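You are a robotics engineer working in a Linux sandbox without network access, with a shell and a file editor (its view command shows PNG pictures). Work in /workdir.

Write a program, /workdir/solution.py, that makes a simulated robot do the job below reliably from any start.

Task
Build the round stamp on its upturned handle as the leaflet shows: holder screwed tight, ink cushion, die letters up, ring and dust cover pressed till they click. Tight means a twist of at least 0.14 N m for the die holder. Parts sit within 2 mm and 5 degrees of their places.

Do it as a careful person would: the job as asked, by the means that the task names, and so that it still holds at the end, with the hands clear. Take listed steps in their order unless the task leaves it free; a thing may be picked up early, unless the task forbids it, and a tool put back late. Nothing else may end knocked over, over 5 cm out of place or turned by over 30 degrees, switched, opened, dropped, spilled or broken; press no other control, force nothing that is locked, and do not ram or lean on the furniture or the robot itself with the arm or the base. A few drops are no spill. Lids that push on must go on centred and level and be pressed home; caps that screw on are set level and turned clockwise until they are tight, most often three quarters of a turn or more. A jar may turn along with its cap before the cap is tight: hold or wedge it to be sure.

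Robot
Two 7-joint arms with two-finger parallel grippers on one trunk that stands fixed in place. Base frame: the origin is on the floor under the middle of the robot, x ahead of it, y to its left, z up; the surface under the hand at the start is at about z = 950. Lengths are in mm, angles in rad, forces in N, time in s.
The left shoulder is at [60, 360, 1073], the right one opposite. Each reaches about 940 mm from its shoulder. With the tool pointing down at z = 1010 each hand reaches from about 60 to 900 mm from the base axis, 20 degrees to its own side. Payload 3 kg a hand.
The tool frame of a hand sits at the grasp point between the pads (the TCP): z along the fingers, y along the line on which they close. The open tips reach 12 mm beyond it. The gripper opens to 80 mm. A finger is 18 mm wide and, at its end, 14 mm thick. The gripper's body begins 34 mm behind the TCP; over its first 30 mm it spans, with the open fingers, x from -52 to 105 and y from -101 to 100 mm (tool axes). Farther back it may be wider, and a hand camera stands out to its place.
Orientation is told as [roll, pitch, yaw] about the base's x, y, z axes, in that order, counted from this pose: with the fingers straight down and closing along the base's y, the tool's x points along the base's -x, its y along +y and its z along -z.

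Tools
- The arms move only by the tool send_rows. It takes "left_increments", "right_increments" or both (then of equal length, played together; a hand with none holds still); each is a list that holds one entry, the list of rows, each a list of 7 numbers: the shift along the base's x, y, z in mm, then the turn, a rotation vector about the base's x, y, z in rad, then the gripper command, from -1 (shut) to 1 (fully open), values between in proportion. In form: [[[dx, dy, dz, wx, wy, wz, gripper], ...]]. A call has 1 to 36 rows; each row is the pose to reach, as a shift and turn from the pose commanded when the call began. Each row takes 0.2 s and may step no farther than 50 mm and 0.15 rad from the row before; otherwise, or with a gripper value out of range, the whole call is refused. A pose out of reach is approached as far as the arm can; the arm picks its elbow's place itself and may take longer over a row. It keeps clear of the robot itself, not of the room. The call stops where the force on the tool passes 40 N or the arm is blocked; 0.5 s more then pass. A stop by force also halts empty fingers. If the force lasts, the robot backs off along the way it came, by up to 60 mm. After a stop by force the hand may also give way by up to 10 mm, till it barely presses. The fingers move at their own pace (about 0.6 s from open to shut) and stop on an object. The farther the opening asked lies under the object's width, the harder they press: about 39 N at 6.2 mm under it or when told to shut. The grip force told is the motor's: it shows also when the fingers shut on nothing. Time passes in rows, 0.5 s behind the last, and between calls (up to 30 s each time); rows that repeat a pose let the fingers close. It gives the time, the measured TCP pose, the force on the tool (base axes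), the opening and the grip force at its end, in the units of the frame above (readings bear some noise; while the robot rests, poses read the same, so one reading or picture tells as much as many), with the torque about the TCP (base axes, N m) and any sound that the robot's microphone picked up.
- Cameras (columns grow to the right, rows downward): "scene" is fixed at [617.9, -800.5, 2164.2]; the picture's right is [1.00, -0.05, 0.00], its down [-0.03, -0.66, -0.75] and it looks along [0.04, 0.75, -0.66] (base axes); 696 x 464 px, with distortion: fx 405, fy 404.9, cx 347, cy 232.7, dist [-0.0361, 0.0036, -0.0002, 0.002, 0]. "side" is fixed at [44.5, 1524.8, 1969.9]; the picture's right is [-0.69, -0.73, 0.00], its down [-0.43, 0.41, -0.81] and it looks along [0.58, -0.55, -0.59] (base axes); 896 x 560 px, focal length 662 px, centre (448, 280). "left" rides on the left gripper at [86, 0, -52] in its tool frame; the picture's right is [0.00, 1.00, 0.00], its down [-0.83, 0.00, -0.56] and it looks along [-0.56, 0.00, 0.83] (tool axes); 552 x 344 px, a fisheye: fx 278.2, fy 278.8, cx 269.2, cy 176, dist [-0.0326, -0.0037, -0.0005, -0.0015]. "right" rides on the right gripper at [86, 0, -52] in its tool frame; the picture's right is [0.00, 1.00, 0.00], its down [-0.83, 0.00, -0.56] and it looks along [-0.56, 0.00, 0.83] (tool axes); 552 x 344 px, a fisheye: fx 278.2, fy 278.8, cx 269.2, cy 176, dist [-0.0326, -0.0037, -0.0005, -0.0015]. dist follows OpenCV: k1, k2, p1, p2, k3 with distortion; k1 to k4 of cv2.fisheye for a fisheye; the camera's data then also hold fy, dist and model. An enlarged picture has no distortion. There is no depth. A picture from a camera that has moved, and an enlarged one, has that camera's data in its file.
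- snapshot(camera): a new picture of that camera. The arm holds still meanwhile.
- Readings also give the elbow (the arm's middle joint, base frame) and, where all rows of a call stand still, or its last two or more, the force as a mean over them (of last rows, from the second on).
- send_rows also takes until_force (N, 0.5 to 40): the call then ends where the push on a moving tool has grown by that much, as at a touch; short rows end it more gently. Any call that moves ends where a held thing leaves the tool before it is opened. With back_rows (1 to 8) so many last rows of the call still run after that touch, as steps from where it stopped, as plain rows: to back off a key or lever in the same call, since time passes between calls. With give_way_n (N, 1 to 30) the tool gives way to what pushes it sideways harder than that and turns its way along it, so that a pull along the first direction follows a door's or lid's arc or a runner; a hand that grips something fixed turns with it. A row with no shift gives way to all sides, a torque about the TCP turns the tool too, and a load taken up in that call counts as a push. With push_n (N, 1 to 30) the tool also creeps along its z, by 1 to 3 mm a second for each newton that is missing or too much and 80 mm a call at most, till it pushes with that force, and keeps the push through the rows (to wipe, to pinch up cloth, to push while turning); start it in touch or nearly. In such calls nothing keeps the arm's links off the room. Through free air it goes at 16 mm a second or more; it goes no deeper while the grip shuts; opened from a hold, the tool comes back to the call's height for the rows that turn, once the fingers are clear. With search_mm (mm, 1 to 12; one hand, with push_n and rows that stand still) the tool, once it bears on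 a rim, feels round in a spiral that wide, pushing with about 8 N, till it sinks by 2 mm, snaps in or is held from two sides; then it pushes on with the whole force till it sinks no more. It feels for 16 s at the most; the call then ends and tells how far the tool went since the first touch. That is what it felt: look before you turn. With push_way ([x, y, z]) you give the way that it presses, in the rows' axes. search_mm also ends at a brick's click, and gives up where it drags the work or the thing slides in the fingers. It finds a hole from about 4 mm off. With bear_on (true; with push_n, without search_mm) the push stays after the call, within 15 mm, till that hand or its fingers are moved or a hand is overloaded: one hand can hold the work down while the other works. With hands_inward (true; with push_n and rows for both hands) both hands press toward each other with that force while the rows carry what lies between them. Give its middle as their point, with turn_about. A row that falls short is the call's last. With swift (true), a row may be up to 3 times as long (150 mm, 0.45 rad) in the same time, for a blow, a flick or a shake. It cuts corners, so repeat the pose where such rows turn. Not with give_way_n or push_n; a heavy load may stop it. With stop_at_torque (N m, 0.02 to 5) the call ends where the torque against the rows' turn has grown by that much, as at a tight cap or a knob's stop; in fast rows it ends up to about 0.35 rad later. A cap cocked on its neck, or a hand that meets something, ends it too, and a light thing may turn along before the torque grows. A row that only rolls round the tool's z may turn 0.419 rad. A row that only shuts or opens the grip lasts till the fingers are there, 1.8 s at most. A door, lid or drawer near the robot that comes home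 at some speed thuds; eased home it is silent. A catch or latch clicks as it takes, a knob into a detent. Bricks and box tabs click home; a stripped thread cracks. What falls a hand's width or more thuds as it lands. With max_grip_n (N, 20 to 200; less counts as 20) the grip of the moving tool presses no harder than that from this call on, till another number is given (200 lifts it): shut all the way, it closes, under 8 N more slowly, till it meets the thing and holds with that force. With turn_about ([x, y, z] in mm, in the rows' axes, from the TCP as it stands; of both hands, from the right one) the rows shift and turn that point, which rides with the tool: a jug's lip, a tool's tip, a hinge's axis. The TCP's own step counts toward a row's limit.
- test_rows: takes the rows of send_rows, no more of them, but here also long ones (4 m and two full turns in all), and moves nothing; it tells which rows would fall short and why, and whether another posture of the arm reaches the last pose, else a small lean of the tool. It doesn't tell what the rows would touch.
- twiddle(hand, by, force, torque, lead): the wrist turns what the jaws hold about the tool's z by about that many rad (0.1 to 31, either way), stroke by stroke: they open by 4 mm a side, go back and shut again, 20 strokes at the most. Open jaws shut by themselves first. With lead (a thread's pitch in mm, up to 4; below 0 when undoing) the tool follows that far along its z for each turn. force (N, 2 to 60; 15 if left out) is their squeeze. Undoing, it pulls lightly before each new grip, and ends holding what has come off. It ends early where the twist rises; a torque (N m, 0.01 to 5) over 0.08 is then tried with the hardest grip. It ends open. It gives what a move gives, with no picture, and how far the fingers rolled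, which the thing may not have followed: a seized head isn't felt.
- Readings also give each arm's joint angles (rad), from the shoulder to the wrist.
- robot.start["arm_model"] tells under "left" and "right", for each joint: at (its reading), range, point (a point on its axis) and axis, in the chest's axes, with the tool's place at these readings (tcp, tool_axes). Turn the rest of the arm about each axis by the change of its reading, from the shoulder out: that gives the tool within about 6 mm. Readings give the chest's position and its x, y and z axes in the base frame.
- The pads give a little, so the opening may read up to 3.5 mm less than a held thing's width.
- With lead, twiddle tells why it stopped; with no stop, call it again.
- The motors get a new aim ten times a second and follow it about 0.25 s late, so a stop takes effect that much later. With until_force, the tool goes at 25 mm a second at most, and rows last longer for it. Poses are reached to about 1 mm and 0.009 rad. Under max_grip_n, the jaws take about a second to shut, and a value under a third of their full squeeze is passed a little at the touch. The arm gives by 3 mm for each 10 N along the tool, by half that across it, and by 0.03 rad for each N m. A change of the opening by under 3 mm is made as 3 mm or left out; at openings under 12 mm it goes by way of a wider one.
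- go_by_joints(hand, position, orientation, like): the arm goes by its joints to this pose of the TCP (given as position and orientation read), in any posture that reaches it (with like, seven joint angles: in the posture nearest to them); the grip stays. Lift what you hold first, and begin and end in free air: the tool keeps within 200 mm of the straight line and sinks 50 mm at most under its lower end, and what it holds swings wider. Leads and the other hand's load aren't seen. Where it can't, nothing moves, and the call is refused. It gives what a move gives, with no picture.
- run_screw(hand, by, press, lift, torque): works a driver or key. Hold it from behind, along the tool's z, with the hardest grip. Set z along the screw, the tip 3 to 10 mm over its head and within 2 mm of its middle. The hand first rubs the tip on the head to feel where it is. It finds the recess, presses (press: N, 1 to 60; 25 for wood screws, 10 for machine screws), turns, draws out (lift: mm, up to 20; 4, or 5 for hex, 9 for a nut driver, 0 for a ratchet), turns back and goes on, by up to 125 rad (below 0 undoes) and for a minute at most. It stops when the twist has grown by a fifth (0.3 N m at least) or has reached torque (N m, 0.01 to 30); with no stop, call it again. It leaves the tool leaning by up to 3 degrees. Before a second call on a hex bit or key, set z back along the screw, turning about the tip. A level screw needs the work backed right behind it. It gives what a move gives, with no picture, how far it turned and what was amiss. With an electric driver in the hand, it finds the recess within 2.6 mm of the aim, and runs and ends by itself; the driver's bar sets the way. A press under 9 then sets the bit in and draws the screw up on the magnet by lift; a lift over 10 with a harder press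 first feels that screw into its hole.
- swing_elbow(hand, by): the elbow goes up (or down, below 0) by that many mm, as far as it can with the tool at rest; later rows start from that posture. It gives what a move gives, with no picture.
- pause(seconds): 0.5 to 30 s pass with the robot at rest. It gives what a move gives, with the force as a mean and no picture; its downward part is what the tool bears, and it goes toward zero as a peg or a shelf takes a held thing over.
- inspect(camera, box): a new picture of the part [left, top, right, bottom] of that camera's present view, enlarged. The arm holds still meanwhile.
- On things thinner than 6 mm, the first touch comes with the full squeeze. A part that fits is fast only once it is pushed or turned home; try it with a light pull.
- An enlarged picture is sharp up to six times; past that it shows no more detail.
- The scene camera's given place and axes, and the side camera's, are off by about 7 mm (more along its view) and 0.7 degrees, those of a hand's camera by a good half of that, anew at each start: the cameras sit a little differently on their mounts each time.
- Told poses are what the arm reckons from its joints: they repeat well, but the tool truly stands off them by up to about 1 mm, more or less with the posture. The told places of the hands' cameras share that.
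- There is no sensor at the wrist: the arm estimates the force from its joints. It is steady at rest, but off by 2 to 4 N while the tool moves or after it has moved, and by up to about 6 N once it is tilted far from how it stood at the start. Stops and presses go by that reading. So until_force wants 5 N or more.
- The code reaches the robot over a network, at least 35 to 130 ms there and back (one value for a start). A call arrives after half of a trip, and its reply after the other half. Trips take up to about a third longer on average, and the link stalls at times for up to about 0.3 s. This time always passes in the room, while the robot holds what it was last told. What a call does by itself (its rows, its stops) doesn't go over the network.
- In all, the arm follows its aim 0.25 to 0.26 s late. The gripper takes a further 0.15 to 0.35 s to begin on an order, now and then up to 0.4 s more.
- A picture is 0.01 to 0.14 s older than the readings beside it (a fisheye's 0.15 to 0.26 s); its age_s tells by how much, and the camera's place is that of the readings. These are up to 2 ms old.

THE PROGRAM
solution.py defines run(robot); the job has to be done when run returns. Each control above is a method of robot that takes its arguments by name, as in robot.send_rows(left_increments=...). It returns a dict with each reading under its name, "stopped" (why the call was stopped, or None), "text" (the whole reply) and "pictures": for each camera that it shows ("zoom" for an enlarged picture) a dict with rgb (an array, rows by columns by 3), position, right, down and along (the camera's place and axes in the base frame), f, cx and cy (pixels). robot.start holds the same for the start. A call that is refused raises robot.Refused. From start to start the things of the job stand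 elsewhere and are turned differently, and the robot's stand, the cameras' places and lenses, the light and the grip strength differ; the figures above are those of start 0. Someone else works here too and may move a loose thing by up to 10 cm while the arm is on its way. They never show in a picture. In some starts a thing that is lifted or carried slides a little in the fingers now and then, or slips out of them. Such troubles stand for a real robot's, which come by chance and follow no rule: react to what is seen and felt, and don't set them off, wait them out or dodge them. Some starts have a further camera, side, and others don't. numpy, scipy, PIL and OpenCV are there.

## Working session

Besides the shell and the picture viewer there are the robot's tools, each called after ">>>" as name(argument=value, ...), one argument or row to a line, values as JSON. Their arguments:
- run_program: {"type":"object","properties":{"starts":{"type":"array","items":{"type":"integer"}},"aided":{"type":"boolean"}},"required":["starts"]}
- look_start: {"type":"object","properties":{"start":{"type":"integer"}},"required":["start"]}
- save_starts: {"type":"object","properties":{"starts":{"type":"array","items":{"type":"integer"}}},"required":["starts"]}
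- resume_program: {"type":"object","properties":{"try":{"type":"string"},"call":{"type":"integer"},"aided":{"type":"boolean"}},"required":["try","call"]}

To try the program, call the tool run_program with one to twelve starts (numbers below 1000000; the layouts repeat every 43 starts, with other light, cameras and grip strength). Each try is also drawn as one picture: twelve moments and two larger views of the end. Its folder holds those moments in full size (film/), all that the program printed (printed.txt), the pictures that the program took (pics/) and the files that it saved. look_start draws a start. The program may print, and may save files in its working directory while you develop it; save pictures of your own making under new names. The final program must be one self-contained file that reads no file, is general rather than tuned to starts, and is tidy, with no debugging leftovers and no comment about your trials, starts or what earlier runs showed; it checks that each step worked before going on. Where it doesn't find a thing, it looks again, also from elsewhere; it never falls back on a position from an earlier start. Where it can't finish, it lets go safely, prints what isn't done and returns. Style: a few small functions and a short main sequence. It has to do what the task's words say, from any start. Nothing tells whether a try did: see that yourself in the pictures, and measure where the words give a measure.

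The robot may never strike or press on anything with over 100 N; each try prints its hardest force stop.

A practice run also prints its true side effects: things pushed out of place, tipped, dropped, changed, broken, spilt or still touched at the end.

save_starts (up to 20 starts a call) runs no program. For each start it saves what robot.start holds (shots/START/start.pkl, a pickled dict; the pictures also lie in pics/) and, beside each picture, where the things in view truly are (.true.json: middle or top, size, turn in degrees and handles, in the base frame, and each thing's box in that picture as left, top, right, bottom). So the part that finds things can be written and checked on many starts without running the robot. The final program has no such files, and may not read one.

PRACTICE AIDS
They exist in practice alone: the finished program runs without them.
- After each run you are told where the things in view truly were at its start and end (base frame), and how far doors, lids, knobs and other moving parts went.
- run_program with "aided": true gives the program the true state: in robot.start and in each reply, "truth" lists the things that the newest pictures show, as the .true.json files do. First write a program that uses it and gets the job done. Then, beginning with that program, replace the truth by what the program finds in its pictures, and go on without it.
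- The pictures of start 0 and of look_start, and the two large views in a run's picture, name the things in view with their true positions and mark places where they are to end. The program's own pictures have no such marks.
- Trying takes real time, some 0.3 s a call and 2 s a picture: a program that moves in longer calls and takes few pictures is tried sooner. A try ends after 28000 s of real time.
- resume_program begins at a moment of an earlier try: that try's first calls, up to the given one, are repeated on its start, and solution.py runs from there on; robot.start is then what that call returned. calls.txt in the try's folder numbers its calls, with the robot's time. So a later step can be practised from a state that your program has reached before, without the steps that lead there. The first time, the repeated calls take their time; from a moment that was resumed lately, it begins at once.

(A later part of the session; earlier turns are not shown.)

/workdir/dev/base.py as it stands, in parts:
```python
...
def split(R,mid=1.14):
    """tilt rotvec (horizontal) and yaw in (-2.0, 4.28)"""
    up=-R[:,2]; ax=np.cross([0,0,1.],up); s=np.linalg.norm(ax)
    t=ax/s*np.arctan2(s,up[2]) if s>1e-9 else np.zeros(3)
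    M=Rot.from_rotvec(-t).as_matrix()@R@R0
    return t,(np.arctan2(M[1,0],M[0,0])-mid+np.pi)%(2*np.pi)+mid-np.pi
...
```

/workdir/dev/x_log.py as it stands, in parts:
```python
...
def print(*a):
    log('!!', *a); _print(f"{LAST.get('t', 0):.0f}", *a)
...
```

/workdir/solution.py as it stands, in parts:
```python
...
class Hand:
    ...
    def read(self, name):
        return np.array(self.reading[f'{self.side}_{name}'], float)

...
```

>>> run_program(
  starts=[843089,119515,753407,295374,73552,101091,330414,881705],
)

```text
start 843089: the program ran to its end; ended at 648 s after 364 calls; force stops 1, the hardest at 40 N; side effects: none; picture: runs/048_start843089/film.png
truly, at the start (base frame, mm): stamp handle middle [732.0, 240.0, 982.0], turned -82.0 degrees; ink cushion middle [675.0, 50.0, 973.0], turned -90.0 degrees; rubber die middle [675.0, -30.0, 974.0], turned -90.0 degrees; die holder middle [653.0, 176.0, 970.0], turned -148.0 degrees; retaining ring middle [796.0, 103.0, 966.0], turned -40.0 degrees; dust cover middle [750.0, -14.0, 968.0], turned -23.0 degrees; invoice book middle [578.0, 350.0, 954.0], turned -90.0 degrees; pagado stamp middle [558.0, 150.0, 980.0], turned -90.0 degrees; ink pad middle [570.0, -80.0, 957.0], turned -90.0 degrees; copia fiel stamp middle [558.0, 50.0, 980.0], turned -90.0 degrees; order book middle [578.0, 550.0, 954.0], turned -90.0 degrees; round stamp leaflet middle [790.0, 568.0, 1083.0], turned -87.0 degrees; stamp parts board middle [715.0, 50.0, 960.0], turned -90.0 degrees
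truly, at the end (base frame, mm): stamp handle middle [405.0, -65.0, 982.0], turned 79.0 degrees; ink cushion middle [405.0, -65.0, 1021.0], turned -157.0 degrees; rubber die middle [405.0, -65.0, 1028.0], turned -138.0 degrees; die holder middle [405.0, -65.0, 1016.0], turned 51.0 degrees; retaining ring middle [405.0, -65.0, 1024.0], turned -45.0 degrees; dust cover middle [405.0, -65.0, 1029.0], turned -71.0 degrees; invoice book middle [578.0, 350.0, 954.0], turned -90.0 degrees
truly, parts that move: tape dispenser roll turns from 0 (shut) to 360 (open) degrees: 0 at the start, 0 to 0 on the way, 0 at the end
the ink cushion is not in the fingers; looking again

start 119515: the program ran to its end; ended at 719 s after 405 calls; force stops 0; side effects: none; picture: runs/048_start119515/film.png
truly, at the start (base frame, mm): stamp handle middle [718.0, 117.0, 982.0], turned -99.0 degrees; ink cushion middle [699.0, -103.0, 973.0], turned -92.0 degrees; rubber die middle [695.0, -183.0, 974.0], turned -92.0 degrees; die holder middle [664.0, 8.0, 971.0], turned -38.0 degrees; retaining ring middle [762.0, -26.0, 966.0], turned -58.0 degrees; dust cover middle [794.0, -208.0, 968.0], turned 47.0 degrees; ink pad middle [570.0, -230.0, 957.0], turned -90.0 degrees; copia fiel stamp middle [558.0, -100.0, 980.0], turned -90.0 degrees; invoice book middle [578.0, 200.0, 954.0], turned -90.0 degrees; stamp parts board middle [739.0, -105.0, 960.0], turned -92.0 degrees; pagado stamp middle [558.0, 0.0, 980.0], turned -90.0 degrees; round stamp leaflet middle [765.0, 409.0, 1083.0], turned -90.0 degrees; order book middle [578.0, 400.0, 954.0], turned -90.0 degrees; tape dispenser middle [845.0, -321.0, 989.0], turned -94.0 degrees; tape dispenser roll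 middle [890.0, -324.0, 1022.0], turned to 0.0 degrees (shut 0.0, open 360.0)
truly, at the end (base frame, mm): stamp handle middle [409.0, -64.0, 982.0], turned 118.0 degrees; ink cushion middle [409.0, -65.0, 1021.0], turned -105.0 degrees; rubber die middle [409.0, -64.0, 1029.0], turned -95.0 degrees; die holder middle [409.0, -64.0, 1016.0], turned -15.0 degrees; retaining ring middle [409.0, -64.0, 1024.0], turned -60.0 degrees; dust cover middle [409.0, -64.0, 1029.0], turned 75.0 degrees; order book middle [578.0, 400.0, 954.0], turned -90.0 degrees
truly, parts that move: tape dispenser roll turns from 0 (shut) to 360 (open) degrees: 0 at the start, 0 to 0 on the way, 0 at the end
the die holder is not in the fingers; looking again
the ink cushion is not in the fingers; looking again

start 753407: the program ran to its end; ended at 512 s after 290 calls; force stops 0; side effects: none; picture: runs/048_start753407/film.png
truly, at the start (base frame, mm): stamp handle middle [600.0, 113.0, 982.0], turned -116.0 degrees; ink cushion middle [579.0, -120.0, 973.0], turned -85.0 degrees; rubber die middle [586.0, -199.0, 974.0], turned -85.0 degrees; die holder middle [545.0, -3.0, 971.0], turned -127.0 degrees; retaining ring middle [705.0, -71.0, 965.0], turned 18.0 degrees; dust cover middle [663.0, -212.0, 968.0], turned 27.0 degrees; ink pad middle [470.0, -230.0, 957.0], turned -90.0 degrees; copia fiel stamp middle [458.0, -100.0, 980.0], turned -90.0 degrees; round stamp leaflet middle [680.0, 374.0, 1083.0], turned -92.0 degrees; invoice book middle [478.0, 200.0, 954.0], turned -90.0 degrees; stamp parts board middle [619.0, -116.0, 960.0], turned -85.0 degrees; pagado stamp middle [458.0, 0.0, 980.0], turned -90.0 degrees; order book middle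 [478.0, 400.0, 954.0], turned -90.0 degrees; tape dispenser middle [745.0, -321.0, 989.0], turned -94.0 degrees; tape dispenser roll middle [790.0, -324.0, 1022.0], turned to 0.0 degrees (shut 0.0, open 360.0); red jar lid middle [916.0, 184.0, 1124.0], turned -90.0 degrees
truly, at the end (base frame, mm): stamp handle middle [326.0, -68.0, 982.0], turned -175.0 degrees; ink cushion middle [327.0, -68.0, 1021.0], turned -80.0 degrees; rubber die middle [326.0, -68.0, 1028.0], turned -112.0 degrees; die holder middle [326.0, -68.0, 1016.0], turned -156.0 degrees; retaining ring middle [326.0, -68.0, 1024.0], turned -54.0 degrees; dust cover middle [326.0, -68.0, 1029.0], turned -29.0 degrees; order book middle [478.0, 400.0, 954.0], turned -90.0 degrees; ink pad middle [470.0, -230.0, 957.0], turned -90.0 degrees; invoice book middle [478.0, 200.0, 954.0], turned -90.0 degrees; bank card middle [475.0, 600.0, 951.0], turned -98.0 degrees
truly, parts that move: tape dispenser roll turns from 0 (shut) to 360 (open) degrees: 0 at the start, 0 to 0 on the way, 0 at the end

start 295374: the program ran to its end; ended at 579 s after 330 calls; force stops 0; side effects: none; picture: runs/048_start295374/film.png
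truly, at the start (base frame, mm): stamp handle middle [700.0, 265.0, 982.0], turned -61.0 degrees; ink cushion middle [689.0, 22.0, 973.0], turned -90.0 degrees; rubber die middle [689.0, -58.0, 974.0], turned -90.0 degrees; die holder middle [688.0, 102.0, 971.0], turned -90.0 degrees; retaining ring middle [758.0, 134.0, 966.0], turned -176.0 degrees; dust cover middle [774.0, 17.0, 968.0], turned 97.0 degrees; ink pad middle [570.0, -80.0, 957.0], turned -90.0 degrees; invoice book middle [578.0, 350.0, 954.0], turned -90.0 degrees; pagado stamp middle [558.0, 150.0, 980.0], turned -90.0 degrees; copia fiel stamp middle [558.0, 50.0, 980.0], turned -90.0 degrees; order book middle [578.0, 550.0, 954.0], turned -90.0 degrees; stamp parts board middle [729.0, 22.0, 960.0], turned -90.0 degrees; tape dispenser middle [846.0, -171.0, 989.0], turned -94.0 degrees; tape dispenser roll middle [890.0, -174.0, 1022.0], turned to 0.0 degrees (shut 0.0, open 360.0)
truly, at the end (base frame, mm): stamp handle middle [406.0, -61.0, 982.0], turned -102.0 degrees; ink cushion middle [406.0, -61.0, 1021.0], turned -100.0 degrees; rubber die middle [406.0, -62.0, 1028.0], turned -53.0 degrees; die holder middle [406.0, -61.0, 1016.0], turned -100.0 degrees; retaining ring middle [406.0, -61.0, 1024.0], turned 149.0 degrees; dust cover middle [406.0, -61.0, 1029.0], turned 29.0 degrees; invoice book middle [578.0, 350.0, 954.0], turned -90.0 degrees
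truly, parts that move: tape dispenser roll turns from 0 (shut) to 360 (open) degrees: 0 at the start, 0 to 0 on the way, 0 at the end
the retaining ring is not where it was; looking again

start 73552: the program ran to its end; ended at 604 s after 332 calls; force stops 0; side effects: none; picture: runs/048_start73552/film.png
truly, at the start (base frame, mm): stamp handle middle [696.0, 68.0, 982.0], turned -81.0 degrees; ink cushion middle [685.0, -154.0, 973.0], turned -89.0 degrees; rubber die middle [687.0, -234.0, 974.0], turned -89.0 degrees; die holder middle [622.0, -29.0, 968.0], turned -157.0 degrees; retaining ring middle [803.0, -34.0, 963.0], turned -45.0 degrees; dust cover middle [813.0, -175.0, 967.0], turned -172.0 degrees; ink pad middle [570.0, -280.0, 957.0], turned -90.0 degrees; invoice book middle [578.0, 150.0, 954.0], turned -90.0 degrees; copia fiel stamp middle [558.0, -150.0, 980.0], turned -90.0 degrees; pagado stamp middle [558.0, -50.0, 980.0], turned -90.0 degrees; order book middle [578.0, 350.0, 954.0], turned -90.0 degrees; stamp parts board middle [725.0, -153.0, 960.0], turned -89.0 degrees; round stamp leaflet middle [775.0, 377.0, 1083.0], turned -84.0 degrees; tape dispenser middle [846.0, -370.0, 989.0], turned -94.0 degrees; tape dispenser roll middle [890.0, -374.0, 1022.0], turned to 0.0 degrees (shut 0.0, open 360.0)
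truly, at the end (base frame, mm): stamp handle middle [408.0, -42.0, 982.0], turned 75.0 degrees; ink cushion middle [408.0, -42.0, 1021.0], turned -105.0 degrees; rubber die middle [408.0, -42.0, 1028.0], turned -89.0 degrees; die holder middle [408.0, -42.0, 1016.0], turned -157.0 degrees; retaining ring middle [408.0, -42.0, 1024.0], turned 0.0 degrees; dust cover middle [408.0, -42.0, 1029.0], turned 112.0 degrees; order book middle [578.0, 350.0, 954.0], turned -90.0 degrees; ink pad middle [570.0, -280.0, 957.0], turned -90.0 degrees
truly, parts that move: tape dispenser roll turns from 0 (shut) to 360 (open) degrees: 0 at the start, 0 to 0 on the way, 0 at the end
the handle is not where it was; looking again

start 101091: the program ran to its end; ended at 748 s after 413 calls; force stops 0; side effects: none; picture: runs/048_start101091/film.png
truly, at the start (base frame, mm): stamp handle middle [665.0, 156.0, 982.0], turned -93.0 degrees; ink cushion middle [651.0, -76.0, 973.0], turned -83.0 degrees; rubber die middle [661.0, -155.0, 974.0], turned -83.0 degrees; die holder middle [626.0, 83.0, 962.0], turned -73.0 degrees; retaining ring middle [760.0, 53.0, 963.0], turned -75.0 degrees; dust cover middle [756.0, -131.0, 968.0], turned 38.0 degrees; ink pad middle [520.0, -180.0, 957.0], turned -90.0 degrees; copia fiel stamp middle [508.0, -50.0, 980.0], turned -90.0 degrees; stamp parts board middle [691.0, -71.0, 960.0], turned -83.0 degrees; invoice book middle [528.0, 250.0, 954.0], turned -90.0 degrees; round stamp leaflet middle [722.0, 458.0, 1083.0], turned -87.0 degrees; tape dispenser roll middle [840.0, -274.0, 1022.0], turned to 0.0 degrees (shut 0.0, open 360.0); tape dispenser middle [795.0, -271.0, 989.0], turned -94.0 degrees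; order book middle [528.0, 450.0, 954.0], turned -90.0 degrees; pagado stamp middle [508.0, 50.0, 980.0], turned -90.0 degrees; pink counter display middle [954.0, -261.0, 1092.0], turned -90.0 degrees
truly, at the end (base frame, mm): stamp handle middle [362.0, -63.0, 982.0], turned -161.0 degrees; ink cushion middle [362.0, -64.0, 1021.0], turned -82.0 degrees; rubber die middle [362.0, -63.0, 1028.0], turned -97.0 degrees; die holder middle [362.0, -63.0, 1016.0], turned -22.0 degrees; retaining ring middle [362.0, -63.0, 1024.0], turned -44.0 degrees; dust cover middle [362.0, -63.0, 1029.0], turned 39.0 degrees; order book middle [528.0, 450.0, 954.0], turned -90.0 degrees; invoice book middle [528.0, 250.0, 954.0], turned -90.0 degrees
truly, parts that move: tape dispenser roll turns from 0 (shut) to 360 (open) degrees: 0 at the start, 0 to 0 on the way, 0 at the end
the die holder is not in the fingers; looking again
the die holder is not in the fingers; looking again

start 330414: the program ran to its end; ended at 509 s after 281 calls; force stops 0; side effects: none; picture: runs/048_start330414/film.png
truly, at the start (base frame, mm): stamp handle middle [582.0, 164.0, 982.0], turned -113.0 degrees; ink cushion middle [581.0, -91.0, 973.0], turned -90.0 degrees; rubber die middle [581.0, -171.0, 974.0], turned -90.0 degrees; die holder middle [616.0, 19.0, 971.0], turned 124.0 degrees; retaining ring middle [708.0, -3.0, 966.0], turned 18.0 degrees; dust cover middle [687.0, -130.0, 968.0], turned 142.0 degrees; ink pad middle [470.0, -180.0, 957.0], turned -90.0 degrees; invoice book middle [478.0, 250.0, 954.0], turned -90.0 degrees; tape dispenser roll middle [790.0, -274.0, 1022.0], turned to 0.0 degrees (shut 0.0, open 360.0); stamp parts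 board middle [621.0, -91.0, 960.0], turned -90.0 degrees; tape dispenser middle [745.0, -271.0, 989.0], turned -94.0 degrees; pagado stamp middle [458.0, 50.0, 980.0], turned -90.0 degrees; copia fiel stamp middle [458.0, -50.0, 980.0], turned -90.0 degrees; pink counter display middle [904.0, -261.0, 1092.0], turned -90.0 degrees; order book middle [478.0, 450.0, 954.0], turned -90.0 degrees; ballpoint pen middle [935.0, -135.0, 1048.0], turned -139.0 degrees
truly, at the end (base frame, mm): stamp handle middle [331.0, 33.0, 982.0], turned -165.0 degrees; ink cushion middle [331.0, 32.0, 1021.0], turned -68.0 degrees; rubber die middle [331.0, 32.0, 1028.0], turned -97.0 degrees; die holder middle [331.0, 33.0, 1016.0], turned 71.0 degrees; retaining ring middle [331.0, 33.0, 1024.0], turned 87.0 degrees; dust cover middle [331.0, 33.0, 1029.0], turned 124.0 degrees; order book middle [478.0, 450.0, 954.0], turned -90.0 degrees; invoice book middle [478.0, 250.0, 954.0], turned -90.0 degrees; ink pad middle [470.0, -180.0, 957.0], turned -90.0 degrees
truly, parts that move: tape dispenser roll turns from 0 (shut) to 360 (open) degrees: 0 at the start, 0 to 0 on the way, 0 at the end

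start 881705: the program ran to its end; ended at 899 s after 503 calls; force stops 0; side effects: none; picture: runs/048_start881705/film.png
truly, at the start (base frame, mm): stamp handle middle [669.0, 231.0, 982.0], turned -74.0 degrees; ink cushion middle [675.0, 50.0, 973.0], turned -90.0 degrees; rubber die middle [675.0, -30.0, 974.0], turned -90.0 degrees; die holder middle [643.0, 121.0, 971.0], turned -136.0 degrees; retaining ring middle [800.0, 171.0, 963.0], turned 114.0 degrees; dust cover middle [788.0, -34.0, 968.0], turned 64.0 degrees; invoice book middle [578.0, 350.0, 954.0], turned -90.0 degrees; ink pad middle [570.0, -80.0, 957.0], turned -90.0 degrees; pagado stamp middle [558.0, 150.0, 980.0], turned -90.0 degrees; order book middle [578.0, 550.0, 954.0], turned -90.0 degrees; copia fiel stamp middle [558.0, 50.0, 980.0], turned -90.0 degrees; round stamp leaflet middle [784.0, 520.0, 1083.0], turned -97.0 degrees; stamp parts board middle [715.0, 50.0, 960.0], turned -90.0 degrees; tape dispenser roll middle [890.0, -174.0, 1022.0], turned to 0.0 degrees (shut 0.0, open 360.0); tape dispenser middle [846.0, -171.0, 989.0], turned -94.0 degrees
truly, at the end (base frame, mm): stamp handle middle [408.0, -66.0, 982.0], turned -147.0 degrees; ink cushion middle [408.0, -66.0, 1021.0], turned -99.0 degrees; rubber die middle [409.0, -65.0, 1028.0], turned -93.0 degrees; die holder middle [408.0, -66.0, 1016.0], turned 95.0 degrees; retaining ring middle [408.0, -66.0, 1024.0], turned 76.0 degrees; dust cover middle [408.0, -66.0, 1029.0], turned -150.0 degrees; invoice book middle [578.0, 350.0, 954.0], turned -90.0 degrees
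truly, parts that move: tape dispenser roll turns from 0 (shut) to 360 (open) degrees: 0 at the start, 0 to 0 on the way, 0 at the end
the die holder is not in the fingers; looking again
the die holder is not in the fingers; looking again
the retaining ring is not in the fingers; looking again
the dust cover is not in the fingers; looking again
```

```bash
cd /workdir; cat > dev/last.py <<'E'
import sys,glob,cv2,numpy as np
ims=[]
for d in sys.argv[1:]:
    f=sorted(glob.glob(d+'/pics/*_zoom.png'),key=lambda f:int(f.split('/')[-1].split('_')[0]))[-1]
    im=cv2.rotate(cv2.resize(cv2.imread(f),(300,300)),cv2.ROTATE_180); cv2.putText(im,d.split('start')[1],(3,14),0,0.5,(255,255,255),1); ims.append(im)
while len(ims)%4: ims.append(ims[0]*0)
cv2.imwrite('/workdir/pics/a.png',np.vstack([np.hstack(ims[i:i+4]) for i in range(0,len(ims),4)]))
E
python3 dev/last.py runs/048_start*; for s in 101091 881705 119515; do echo $s; awk '{printf "%s%s ", substr($4,1,2), ($4=="inspect"?"@" int($2):"")}' runs/048_start$s/calls.txt | sed 's/se /./g' | cut -c1-900; echo; done
```

```text
101091
.sw .sw .in@13 in@14 .in@15 .in@17 .in@18 .in@20 .in@22 .in@24 .in@25 .sw .in@34 in@34 .in@36 .in@37 .in@39 .in@41 .in@42 .in@44 .in@45 .sw .in@84 ........in@100 .....in@108 .in@112 ......in@125 in@125 ....sw .in@139 .in@141 .in@142 .in@144 .in@146 .in@148 .in@149 .in@151 .sw .in@159 .in@161 .in@162 .in@164 .in@166 .in@168 .in@169 .in@171 .sw .in@203 .in@206 ...........sw .in@231 .in@233 .in@235 .in@236 .in@238 .in@240 .in@241 .in@243 .sw .in@252 .in@253 .in@255 .in@256 .in@258 .in@260 .in@261 .in@263 .sw .in@300 ........in@317 .........sw .in@345 in@345 ...........in@368 ...........................................................................................................in@556 .sw .in@566 ......in@579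 in@579 ........in@593 .....sw .in@611 .......in@625 in@625 ......in@636 in@637 .....in@650 ......in@663 in@663 .........in@680 ........sw .in@702 .......in@716 in@717 .......in@730 .

881705
.sw .sw .in@13 in@13 .in@15 .in@16 .in@18 .in@20 .in@21 .in@23 .in@24 .sw .in@32 in@32 .in@34 .in@35 .in@36 .in@38 .in@40 .in@41 .in@43 .sw .in@81 ......in@94 .....in@102 .in@106 .........sw .in@129 .in@130 .in@132 .in@133 .in@135 .in@137 .in@138 .in@139 .sw .in@148 .in@149 .in@150 .in@152 .in@154 .in@155 .in@156 .in@158 .sw .in@197 ........sw .in@218 .in@220 .in@221 .in@223 .in@225 .in@226 .in@228 .in@229 .sw .in@237 .in@239 .in@240 .in@242 .in@243 .in@245 .in@246 .in@248 .sw .in@286 ......in@300 in@300 .........in@320 .....................................................................................................in@493 .sw .in@503 ........in@518 in@518 ........in@532 .....sw .in@551 ......in@563 in@563 ......in@573 in@573 ....sw .in@590 ...........sw .in@616 .in@618 .in@619 .in@621 .in@623 .in@624 .in@625 .in@627 .sw .in@635 .in@636 .in@638 .in@639 .in@641 .in@643 .in@644 .in@645 

119515
.sw .sw .in@13 in@13 .in@15 .in@16 .in@18 .in@20 .in@21 .in@23 .in@24 .sw .in@32 in@32 .in@34 .in@35 .in@37 .in@39 .in@40 .in@41 .in@43 .sw .in@83 .......in@99 .....in@107 .sw .in@117 ..........sw .in@141 .in@142 .in@144 .in@145 .in@147 .in@149 .in@150 .in@152 .sw .in@160 .in@161 .in@163 .in@164 .in@166 .in@168 .in@169 .in@171 .sw .in@207 ........in@222 in@222 ...........in@244 .........................................................................................................in@426 .sw .in@435 .........sw .in@458 .in@460 .in@461 .in@462 .in@464 .in@466 .in@467 .in@469 .sw .in@477 .in@479 .in@480 .in@482 .in@483 .in@485 .in@486 .in@488 .sw .in@518 .......sw .in@543 ......in@555 in@555 ......in@566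 .....sw .in@583 ........in@598 in@599 ......in@609 in@609 .....sw .in@627 ........in@642 in@642 .........in@658 ........in@675 ........in@690 in@690 ......in@702 ........sw 
```

View /workdir/pics/a.png

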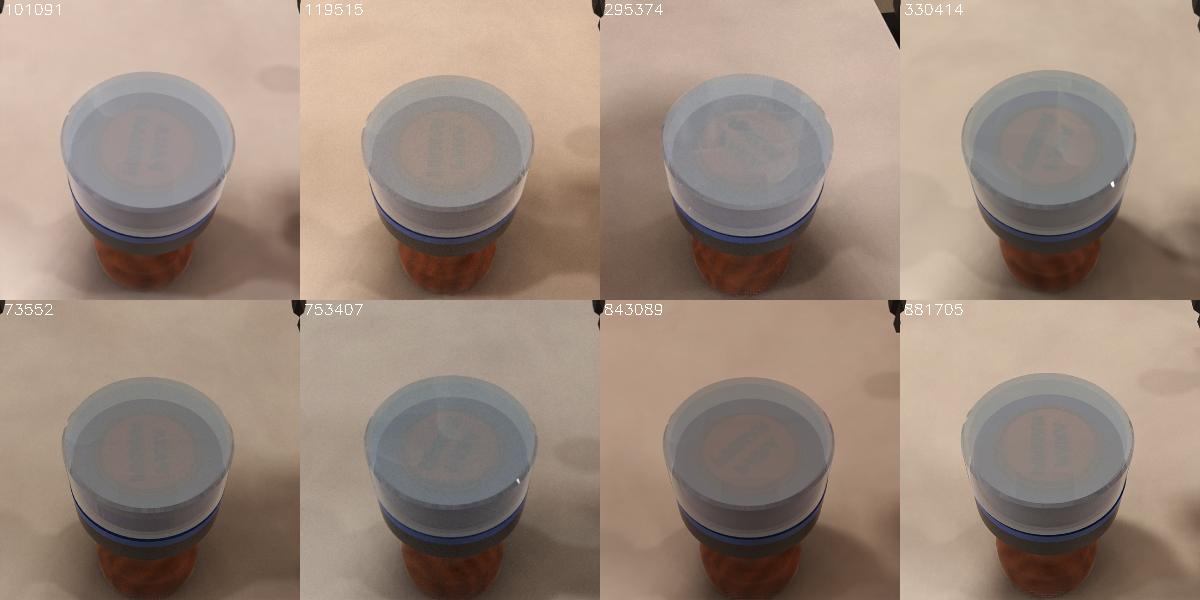

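>>> run_program(
  starts=[625042,308698,667571,712252,361547,20226,193720,352928],
)

```text
start 625042: the program ran to its end; ended at 485 s after 283 calls; force stops 0; side effects: none; picture: runs/049_start625042/film.png
truly, at the start (base frame, mm): stamp handle middle [589.0, 132.0, 982.0], turned -75.0 degrees; ink cushion middle [585.0, -83.0, 973.0], turned -91.0 degrees; rubber die middle [584.0, -163.0, 974.0], turned -91.0 degrees; die holder middle [583.0, 17.0, 971.0], turned 80.0 degrees; retaining ring middle [665.0, -11.0, 966.0], turned -142.0 degrees; dust cover middle [692.0, -133.0, 968.0], turned 26.0 degrees; round stamp leaflet middle [670.0, 393.0, 1083.0], turned -93.0 degrees; ink pad middle [470.0, -230.0, 957.0], turned -90.0 degrees; tape dispenser roll middle [790.0, -324.0, 1022.0], turned to 0.0 degrees (shut 0.0, open 360.0); order book middle [478.0, 400.0, 954.0], turned -90.0 degrees; invoice book middle [478.0, 200.0, 954.0], turned -90.0 degrees; copia fiel stamp middle [458.0, -100.0, 980.0], turned -90.0 degrees; stamp parts board middle [625.0, -84.0, 960.0], turned -91.0 degrees; tape dispenser middle [746.0, -320.0, 989.0], turned -94.0 degrees; red jar lid middle [915.0, 184.0, 1124.0], turned -90.0 degrees; highlighter middle [887.0, 174.0, 1051.0], turned 19.0 degrees
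truly, at the end (base frame, mm): stamp handle middle [329.0, -66.0, 982.0], turned -106.0 degrees; ink cushion middle [329.0, -66.0, 1021.0], turned -87.0 degrees; rubber die middle [329.0, -66.0, 1028.0], turned -72.0 degrees; die holder middle [329.0, -66.0, 1016.0], turned 64.0 degrees; retaining ring middle [329.0, -66.0, 1024.0], turned -94.0 degrees; dust cover middle [329.0, -66.0, 1029.0], turned 31.0 degrees; order book middle [478.0, 400.0, 954.0], turned -90.0 degrees; ink pad middle [470.0, -230.0, 957.0], turned -90.0 degrees; invoice book middle [478.0, 200.0, 954.0], turned -90.0 degrees; bank card middle [475.0, 600.0, 951.0], turned -98.0 degrees; round stamp leaflet middle [670.0, 393.0, 1083.0], turned -93.0 degrees
truly, parts that move: tape dispenser roll turns from 0 (shut) to 360 (open) degrees: 0 at the start, 0 to 0 on the way, 0 at the end

start 308698: the program ran to its end; ended at 520 s after 293 calls; force stops 0; side effects: none; picture: runs/049_start308698/film.png
truly, at the start (base frame, mm): stamp handle middle [577.0, 231.0, 982.0], turned -90.0 degrees; ink cushion middle [586.0, -8.0, 973.0], turned -82.0 degrees; rubber die middle [597.0, -87.0, 974.0], turned -82.0 degrees; die holder middle [634.0, 132.0, 969.0], turned 123.0 degrees; retaining ring middle [713.0, -120.0, 963.0], turned -167.0 degrees; dust cover middle [542.0, 102.0, 966.0], turned -60.0 degrees; ink pad middle [470.0, -130.0, 957.0], turned -90.0 degrees; copia fiel stamp middle [458.0, 0.0, 980.0], turned -90.0 degrees; round stamp leaflet middle [705.0, 544.0, 1083.0], turned -93.0 degrees; stamp parts board middle [626.0, -2.0, 960.0], turned -82.0 degrees; invoice book middle [478.0, 300.0, 954.0], turned -90.0 degrees; pagado stamp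 middle [458.0, 100.0, 980.0], turned -90.0 degrees; order book middle [478.0, 500.0, 954.0], turned -90.0 degrees; red jar lid middle [915.0, 284.0, 1124.0], turned -90.0 degrees; tape dispenser roll middle [790.0, -224.0, 1022.0], turned to 0.0 degrees (shut 0.0, open 360.0); tape dispenser middle [746.0, -220.0, 989.0], turned -94.0 degrees
truly, at the end (base frame, mm): stamp handle middle [323.0, -62.0, 982.0], turned -143.0 degrees; ink cushion middle [322.0, -62.0, 1021.0], turned -74.0 degrees; rubber die middle [323.0, -62.0, 1028.0], turned -77.0 degrees; die holder middle [323.0, -62.0, 1016.0], turned 84.0 degrees; retaining ring middle [323.0, -62.0, 1024.0], turned -11.0 degrees; dust cover middle [323.0, -62.0, 1029.0], turned -114.0 degrees; order book middle [478.0, 500.0, 954.0], turned -90.0 degrees; invoice book middle [478.0, 300.0, 954.0], turned -90.0 degrees
truly, parts that move: tape dispenser roll turns from 0 (shut) to 360 (open) degrees: 0 at the start, 0 to 0 on the way, 0 at the end

start 667571: the program ran to its end; ended at 588 s after 342 calls; force stops 0; side effects: none; picture: runs/049_start667571/film.png
truly, at the start (base frame, mm): stamp handle middle [686.0, 190.0, 982.0], turned -57.0 degrees; ink cushion middle [690.0, -13.0, 973.0], turned -90.0 degrees; rubber die middle [690.0, -93.0, 974.0], turned -90.0 degrees; die holder middle [686.0, 99.0, 971.0], turned 136.0 degrees; retaining ring middle [772.0, -6.0, 966.0], turned -74.0 degrees; dust cover middle [757.0, -89.0, 968.0], turned -104.0 degrees; invoice book middle [578.0, 300.0, 954.0], turned -90.0 degrees; round stamp leaflet middle [747.0, 465.0, 1083.0], turned -86.0 degrees; order book middle [578.0, 500.0, 954.0], turned -90.0 degrees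; ink pad middle [570.0, -130.0, 957.0], turned -90.0 degrees; copia fiel stamp middle [558.0, 0.0, 980.0], turned -90.0 degrees; pagado stamp middle [558.0, 100.0, 980.0], turned -90.0 degrees; stamp parts board middle [730.0, -13.0, 960.0], turned -90.0 degrees
truly, at the end (base frame, mm): stamp handle middle [405.0, -65.0, 982.0], turned -84.0 degrees; ink cushion middle [405.0, -64.0, 1021.0], turned -123.0 degrees; rubber die middle [405.0, -65.0, 1028.0], turned -155.0 degrees; die holder middle [405.0, -65.0, 1016.0], turned 123.0 degrees; retaining ring middle [405.0, -65.0, 1024.0], turned -38.0 degrees; dust cover middle [405.0, -65.0, 1029.0], turned -136.0 degrees; invoice book middle [578.0, 300.0, 954.0], turned -90.0 degrees; order book middle [578.0, 500.0, 954.0], turned -90.0 degrees
truly, parts that move: tape dispenser roll turns from 0 (shut) to 360 (open) degrees: 0 at the start, 0 to 0 on the way, 0 at the end
the fingers met something beside the retaining ring; looking again

start 712252: the program ran to its end; ended at 577 s after 327 calls; force stops 0; side effects: none; picture: runs/049_start712252/film.png
truly, at the start (base frame, mm): stamp handle middle [686.0, 52.0, 982.0], turned -61.0 degrees; ink cushion middle [686.0, -147.0, 973.0], turned -94.0 degrees; rubber die middle [680.0, -227.0, 974.0], turned -94.0 degrees; die holder middle [640.0, -55.0, 970.0], turned 42.0 degrees; retaining ring middle [761.0, -87.0, 966.0], turned -136.0 degrees; dust cover middle [812.0, -223.0, 966.0], turned 42.0 degrees; round stamp leaflet middle [751.0, 329.0, 1083.0], turned -92.0 degrees; invoice book middle [578.0, 150.0, 954.0], turned -90.0 degrees; order book middle [578.0, 350.0, 954.0], turned -90.0 degrees; ink pad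 middle [570.0, -280.0, 957.0], turned -90.0 degrees; copia fiel stamp middle [558.0, -150.0, 980.0], turned -90.0 degrees; pagado stamp middle [558.0, -50.0, 980.0], turned -90.0 degrees; red jar lid middle [1015.0, 134.0, 1124.0], turned -90.0 degrees; highlighter middle [987.0, 124.0, 1051.0], turned 19.0 degrees; stamp parts board middle [726.0, -150.0, 960.0], turned -94.0 degrees
truly, at the end (base frame, mm): stamp handle middle [411.0, -36.0, 982.0], turned -84.0 degrees; ink cushion middle [410.0, -36.0, 1021.0], turned -120.0 degrees; rubber die middle [411.0, -36.0, 1028.0], turned -125.0 degrees; die holder middle [411.0, -36.0, 1016.0], turned 79.0 degrees; retaining ring middle [411.0, -36.0, 1024.0], turned -92.0 degrees; dust cover middle [411.0, -36.0, 1029.0], turned 115.0 degrees; order book middle [578.0, 350.0, 954.0], turned -90.0 degrees; ink pad middle [570.0, -280.0, 957.0], turned -90.0 degrees
truly, parts that move: tape dispenser roll turns from 0 (shut) to 360 (open) degrees: 0 at the start, 0 to 0 on the way, 0 at the end
the retaining ring is not where it was; looking again

start 361547: the program ran to its end; ended at 506 s after 285 calls; force stops 0; side effects: none; picture: runs/049_start361547/film.png
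truly, at the start (base frame, mm): stamp handle middle [676.0, 225.0, 982.0], turned -83.0 degrees; ink cushion middle [625.0, 0.0, 973.0], turned -90.0 degrees; rubber die middle [625.0, -80.0, 974.0], turned -90.0 degrees; die holder middle [570.0, 87.0, 969.0], turned 24.0 degrees; retaining ring middle [736.0, -91.0, 966.0], turned 155.0 degrees; dust cover middle [659.0, 126.0, 966.0], turned 88.0 degrees; ink pad middle [520.0, -130.0, 957.0], turned -90.0 degrees; copia fiel stamp middle [508.0, 0.0, 980.0], turned -90.0 degrees; stamp parts board middle [665.0, 0.0, 960.0], turned -90.0 degrees; invoice book middle [528.0, 300.0, 954.0], turned -90.0 degrees; pagado stamp middle [508.0, 100.0, 980.0], turned -90.0 degrees; tape dispenser middle [795.0, -221.0, 989.0], turned -94.0 degrees; tape dispenser roll middle [840.0, -224.0, 1022.0], turned to 0.0 degrees (shut 0.0, open 360.0); red jar lid middle [966.0, 284.0, 1124.0], turned -90.0 degrees; round stamp leaflet middle [775.0, 522.0, 1083.0], turned -90.0 degrees; order book middle [528.0, 500.0, 954.0], turned -90.0 degrees
truly, at the end (base frame, mm): stamp handle middle [361.0, -69.0, 982.0], turned -115.0 degrees; ink cushion middle [361.0, -69.0, 1021.0], turned -102.0 degrees; rubber die middle [361.0, -69.0, 1028.0], turned -88.0 degrees; die holder middle [361.0, -69.0, 1016.0], turned 68.0 degrees; retaining ring middle [361.0, -69.0, 1024.0], turned -174.0 degrees; dust cover middle [361.0, -69.0, 1029.0], turned 105.0 degrees; invoice book middle [528.0, 300.0, 954.0], turned -90.0 degrees; order book middle [528.0, 500.0, 954.0], turned -90.0 degrees
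truly, parts that move: tape dispenser roll turns from 0 (shut) to 360 (open) degrees: 0 at the start, 0 to 0 on the way, 0 at the end

start 20226: the program ran to its end; ended at 522 s after 303 calls; force stops 1, the hardest at 40 N; side effects: none; picture: runs/049_start20226/film.png
truly, at the start (base frame, mm): stamp handle middle [618.0, 296.0, 982.0], turned -118.0 degrees; ink cushion middle [570.0, 52.0, 973.0], turned -89.0 degrees; rubber die middle [572.0, -28.0, 974.0], turned -89.0 degrees; die holder middle [526.0, 161.0, 971.0], turned 74.0 degrees; retaining ring middle [677.0, 55.0, 966.0], turned 12.0 degrees; dust cover middle [703.0, -32.0, 966.0], turned 147.0 degrees; ink pad middle [470.0, -80.0, 957.0], turned -90.0 degrees; copia fiel stamp middle [458.0, 50.0, 980.0], turned -90.0 degrees; stamp parts board middle [610.0, 53.0, 960.0], turned -89.0 degrees; invoice book middle [478.0, 350.0, 954.0], turned -90.0 degrees; pagado stamp middle [458.0, 150.0, 980.0], turned -90.0 degrees; tape dispenser middle [746.0, -170.0, 989.0], turned -94.0 degrees; tape dispenser roll middle [790.0, -174.0, 1022.0], turned to 0.0 degrees (shut 0.0, open 360.0); order book middle [478.0, 550.0, 954.0], turned -90.0 degrees; pink counter display middle [904.0, -161.0, 1092.0], turned -90.0 degrees; round stamp leaflet middle [669.0, 571.0, 1083.0], turned -91.0 degrees
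truly, at the end (base frame, mm): stamp handle middle [318.0, -73.0, 982.0], turned -15.0 degrees; ink cushion middle [318.0, -73.0, 1021.0], turned -150.0 degrees; rubber die middle [318.0, -73.0, 1028.0], turned -114.0 degrees; die holder middle [318.0, -73.0, 1016.0], turned -4.0 degrees; retaining ring middle [318.0, -73.0, 1024.0], turned 18.0 degrees; dust cover middle [318.0, -73.0, 1029.0], turned 78.0 degrees; invoice book middle [478.0, 350.0, 954.0], turned -90.0 degrees; order book middle [478.0, 550.0, 954.0], turned -90.0 degrees; pagado stamp middle [458.0, 150.0, 980.0], turned -90.0 degrees
truly, parts that move: tape dispenser roll turns from 0 (shut) to 360 (open) degrees: 0 at the start, 0 to 0 on the way, 0 at the end

start 193720: the program ran to its end; ended at 601 s after 346 calls; force stops 0; side effects: none; picture: runs/049_start193720/film.png
truly, at the start (base frame, mm): stamp handle middle [574.0, 124.0, 982.0], turned -115.0 degrees; ink cushion middle [580.0, -56.0, 973.0], turned -95.0 degrees; rubber die middle [573.0, -135.0, 974.0], turned -95.0 degrees; die holder middle [615.0, 33.0, 971.0], turned 94.0 degrees; retaining ring middle [708.0, 38.0, 964.0], turned 32.0 degrees; dust cover middle [709.0, -107.0, 966.0], turned -43.0 degrees; invoice book middle [478.0, 250.0, 954.0], turned -90.0 degrees; ink pad middle [470.0, -180.0, 957.0], turned -90.0 degrees; stamp parts board middle [620.0, -59.0, 960.0], turned -95.0 degrees; copia fiel stamp middle [458.0, -50.0, 980.0], turned -90.0 degrees; tape dispenser roll middle [790.0, -274.0, 1022.0], turned to 0.0 degrees (shut 0.0, open 360.0); tape dispenser middle [745.0, -271.0, 989.0], turned -94.0 degrees; round stamp leaflet middle [675.0, 487.0, 1083.0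], turned -87.0 degrees; pagado stamp middle [458.0, 50.0, 980.0], turned -90.0 degrees; order book middle [478.0, 450.0, 954.0], turned -90.0 degrees; pink counter display middle [904.0, -261.0, 1092.0], turned -90.0 degrees
truly, at the end (base frame, mm): stamp handle middle [321.0, -64.0, 982.0], turned -173.0 degrees; ink cushion middle [321.0, -64.0, 1021.0], turned -3.0 degrees; rubber die middle [321.0, -64.0, 1028.0], turned -108.0 degrees; die holder middle [321.0, -64.0, 1016.0], turned 47.0 degrees; retaining ring middle [321.0, -64.0, 1024.0], turned 84.0 degrees; dust cover middle [321.0, -64.0, 1029.0], turned 54.0 degrees; order book middle [478.0, 450.0, 954.0], turned -90.0 degrees; invoice book middle [478.0, 250.0, 954.0], turned -90.0 degrees; ink pad middle [470.0, -180.0, 957.0], turned -90.0 degrees
truly, parts that move: tape dispenser roll turns from 0 (shut) to 360 (open) degrees: 0 at the start, 0 to 0 on the way, 0 at the end
the ink cushion is not in the fingers; looking again

start 352928: the program ran to its end; ended at 524 s after 301 calls; force stops 0; side effects: none; picture: runs/049_start352928/film.png
truly, at the start (base frame, mm): stamp handle middle [739.0, 212.0, 982.0], turned -86.0 degrees; ink cushion middle [725.0, 0.0, 973.0], turned -90.0 degrees; rubber die middle [725.0, -80.0, 974.0], turned -90.0 degrees; die holder middle [723.0, 130.0, 969.0], turned 166.0 degrees; retaining ring middle [862.0, 98.0, 964.0], turned -13.0 degrees; dust cover middle [795.0, -100.0, 968.0], turned 82.0 degrees; ink pad middle [620.0, -130.0, 957.0], turned -90.0 degrees; copia fiel stamp middle [608.0, 0.0, 980.0], turned -90.0 degrees; invoice book middle [628.0, 300.0, 954.0], turned -90.0 degrees; stamp parts board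 middle [765.0, 0.0, 960.0], turned -90.0 degrees; tape dispenser roll middle [940.0, -224.0, 1022.0], turned to 0.0 degrees (shut 0.0, open 360.0); tape dispenser middle [895.0, -221.0, 989.0], turned -94.0 degrees; order book middle [628.0, 500.0, 954.0], turned -90.0 degrees; pagado stamp middle [608.0, 100.0, 980.0], turned -90.0 degrees; round stamp leaflet middle [868.0, 474.0, 1083.0], turned -89.0 degrees; pink counter display middle [1054.0, -211.0, 1092.0], turned -90.0 degrees
truly, at the end (base frame, mm): stamp handle middle [457.0, -87.0, 982.0], turned -96.0 degrees; ink cushion middle [457.0, -86.0, 1021.0], turned -65.0 degrees; rubber die middle [457.0, -87.0, 1028.0], turned -128.0 degrees; die holder middle [457.0, -87.0, 1016.0], turned 141.0 degrees; retaining ring middle [457.0, -87.0, 1024.0], turned 87.0 degrees; dust cover middle [457.0, -87.0, 1029.0], turned -6.0 degrees
truly, parts that move: tape dispenser roll turns from 0 (shut) to 360 (open) degrees: 0 at the start, 0 to 0 on the way, 0 at the end
```

```bash
cd /workdir && md5sum solution.py && wc -l solution.py && python3 -c "import ast;ast.parse(open('solution.py').read());print('ok')" && grep -nE "open\(|pickle|truth|imwrite|\.save\(|np\.load" solution.py; ls runs | tail -30; cat dev/last.py
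```

```text
eaa166853066e3ca35bab15b9d434b80  solution.py
1125 solution.py
ok
044_start13579
044_start268417
044_start377712
044_start430006
044_start642090
044_start71823
044_start820365
044_start905551
045_start377712
046_start377712
047_start10
047_start13
047_start15
047_start6
048_start101091
048_start119515
048_start295374
048_start330414
048_start73552
048_start753407
048_start843089
048_start881705
049_start193720
049_start20226
049_start308698
049_start352928
049_start361547
049_start625042
049_start667571
049_start712252
import sys,glob,cv2,numpy as np
ims=[]
for d in sys.argv[1:]:
    f=sorted(glob.glob(d+'/pics/*_zoom.png'),key=lambda f:int(f.split('/')[-1].split('_')[0]))[-1]
    im=cv2.rotate(cv2.resize(cv2.imread(f),(300,300)),cv2.ROTATE_180); cv2.putText(im,d.split('start')[1],(3,14),0,0.5,(255,255,255),1); ims.append(im)
while len(ims)%4: ims.append(ims[0]*0)
cv2.imwrite('/workdir/pics/a.png',np.vstack([np.hstack(ims[i:i+4]) for i in range(0,len(ims),4)]))
```

```bash
cd /workdir && python3 dev/last.py runs/049_start* && ls -la pics/a.png
```

```text
-rw-r--r-- 1 agent agent 909976 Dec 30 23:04 pics/a.png
```

View /workdir/pics/a.png

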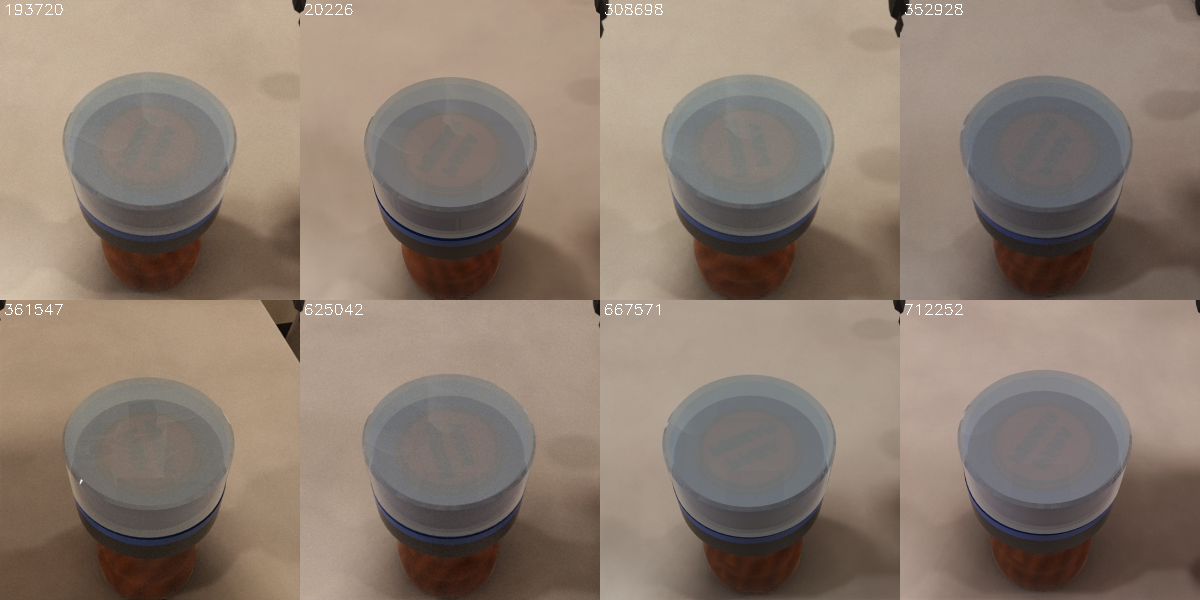

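```bash
cd /workdir && for d in runs/048_start* runs/049_start*; do echo "== $d"; tail -n 4 $d/printed.txt; done; ls runs/049_start20226
```

```text
== runs/048_start101091
the die holder is not in the fingers; looking again
the die holder is not in the fingers; looking again
== runs/048_start119515
the die holder is not in the fingers; looking again
the ink cushion is not in the fingers; looking again
== runs/048_start295374
the retaining ring is not where it was; looking again
== runs/048_start330414
== runs/048_start73552
the handle is not where it was; looking again
== runs/048_start753407
== runs/048_start843089
the ink cushion is not in the fingers; looking again
== runs/048_start881705
the die holder is not in the fingers; looking again
the die holder is not in the fingers; looking again
the retaining ring is not in the fingers; looking again
the dust cover is not in the fingers; looking again
== runs/049_start193720
the ink cushion is not in the fingers; looking again
== runs/049_start20226
== runs/049_start308698
== runs/049_start352928
== runs/049_start361547
== runs/049_start625042
== runs/049_start667571
the fingers met something beside the retaining ring; looking again
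== runs/049_start712252
the retaining ring is not where it was; looking again
calls.txt
film
film.png
pics
printed.txt
solution.py
```

```bash
cd /workdir && python3 - <<'E'
import glob,cv2,numpy as np
d='runs/049_start361547'
fs=sorted(glob.glob(d+'/pics/*_zoom.png'),key=lambda f:int(f.split('/')[-1].split('_')[0]))
print(len(fs))
ims=[]
for f in fs[-12:]:
    im=cv2.rotate(cv2.resize(cv2.imread(f),(340,340)),cv2.ROTATE_180)
    cv2.putText(im,f.split('/')[-1],(3,14),0,0.5,(255,255,255),1); ims.append(im)
while len(ims)%4: ims.append(ims[0]*0)
cv2.imwrite('pics/b361547.png',np.vstack([np.hstack(ims[i:i+4]) for i in range(0,len(ims),4)]))
E
for d in runs/048_start* runs/049_start*; do md5sum $d/solution.py; done | cut -c1-32 | sort | uniq -c; grep -n -i -E "torque|tight" solution.py
```

```text
43
     16 eaa166853066e3ca35bab15b9d434b80
1036:def tighten(bench):
1037:    """Screws the holder down stroke by stroke, pushing so that the handle stays. Tells whether it is home and tight."""
1042:    turned, sunk, tight = 0, 0, False
1043:    while not tight and turned < 2.5 * THREAD:
1053:            tight = wring(hand)
1062:    return tight and bench.visit(HOLDER)[1].at[2] < bench.stamp[2] + HOLDER.seat + 1.6
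1094:    if not (tighten(bench) if part is HOLDER else press(bench, part)):
```

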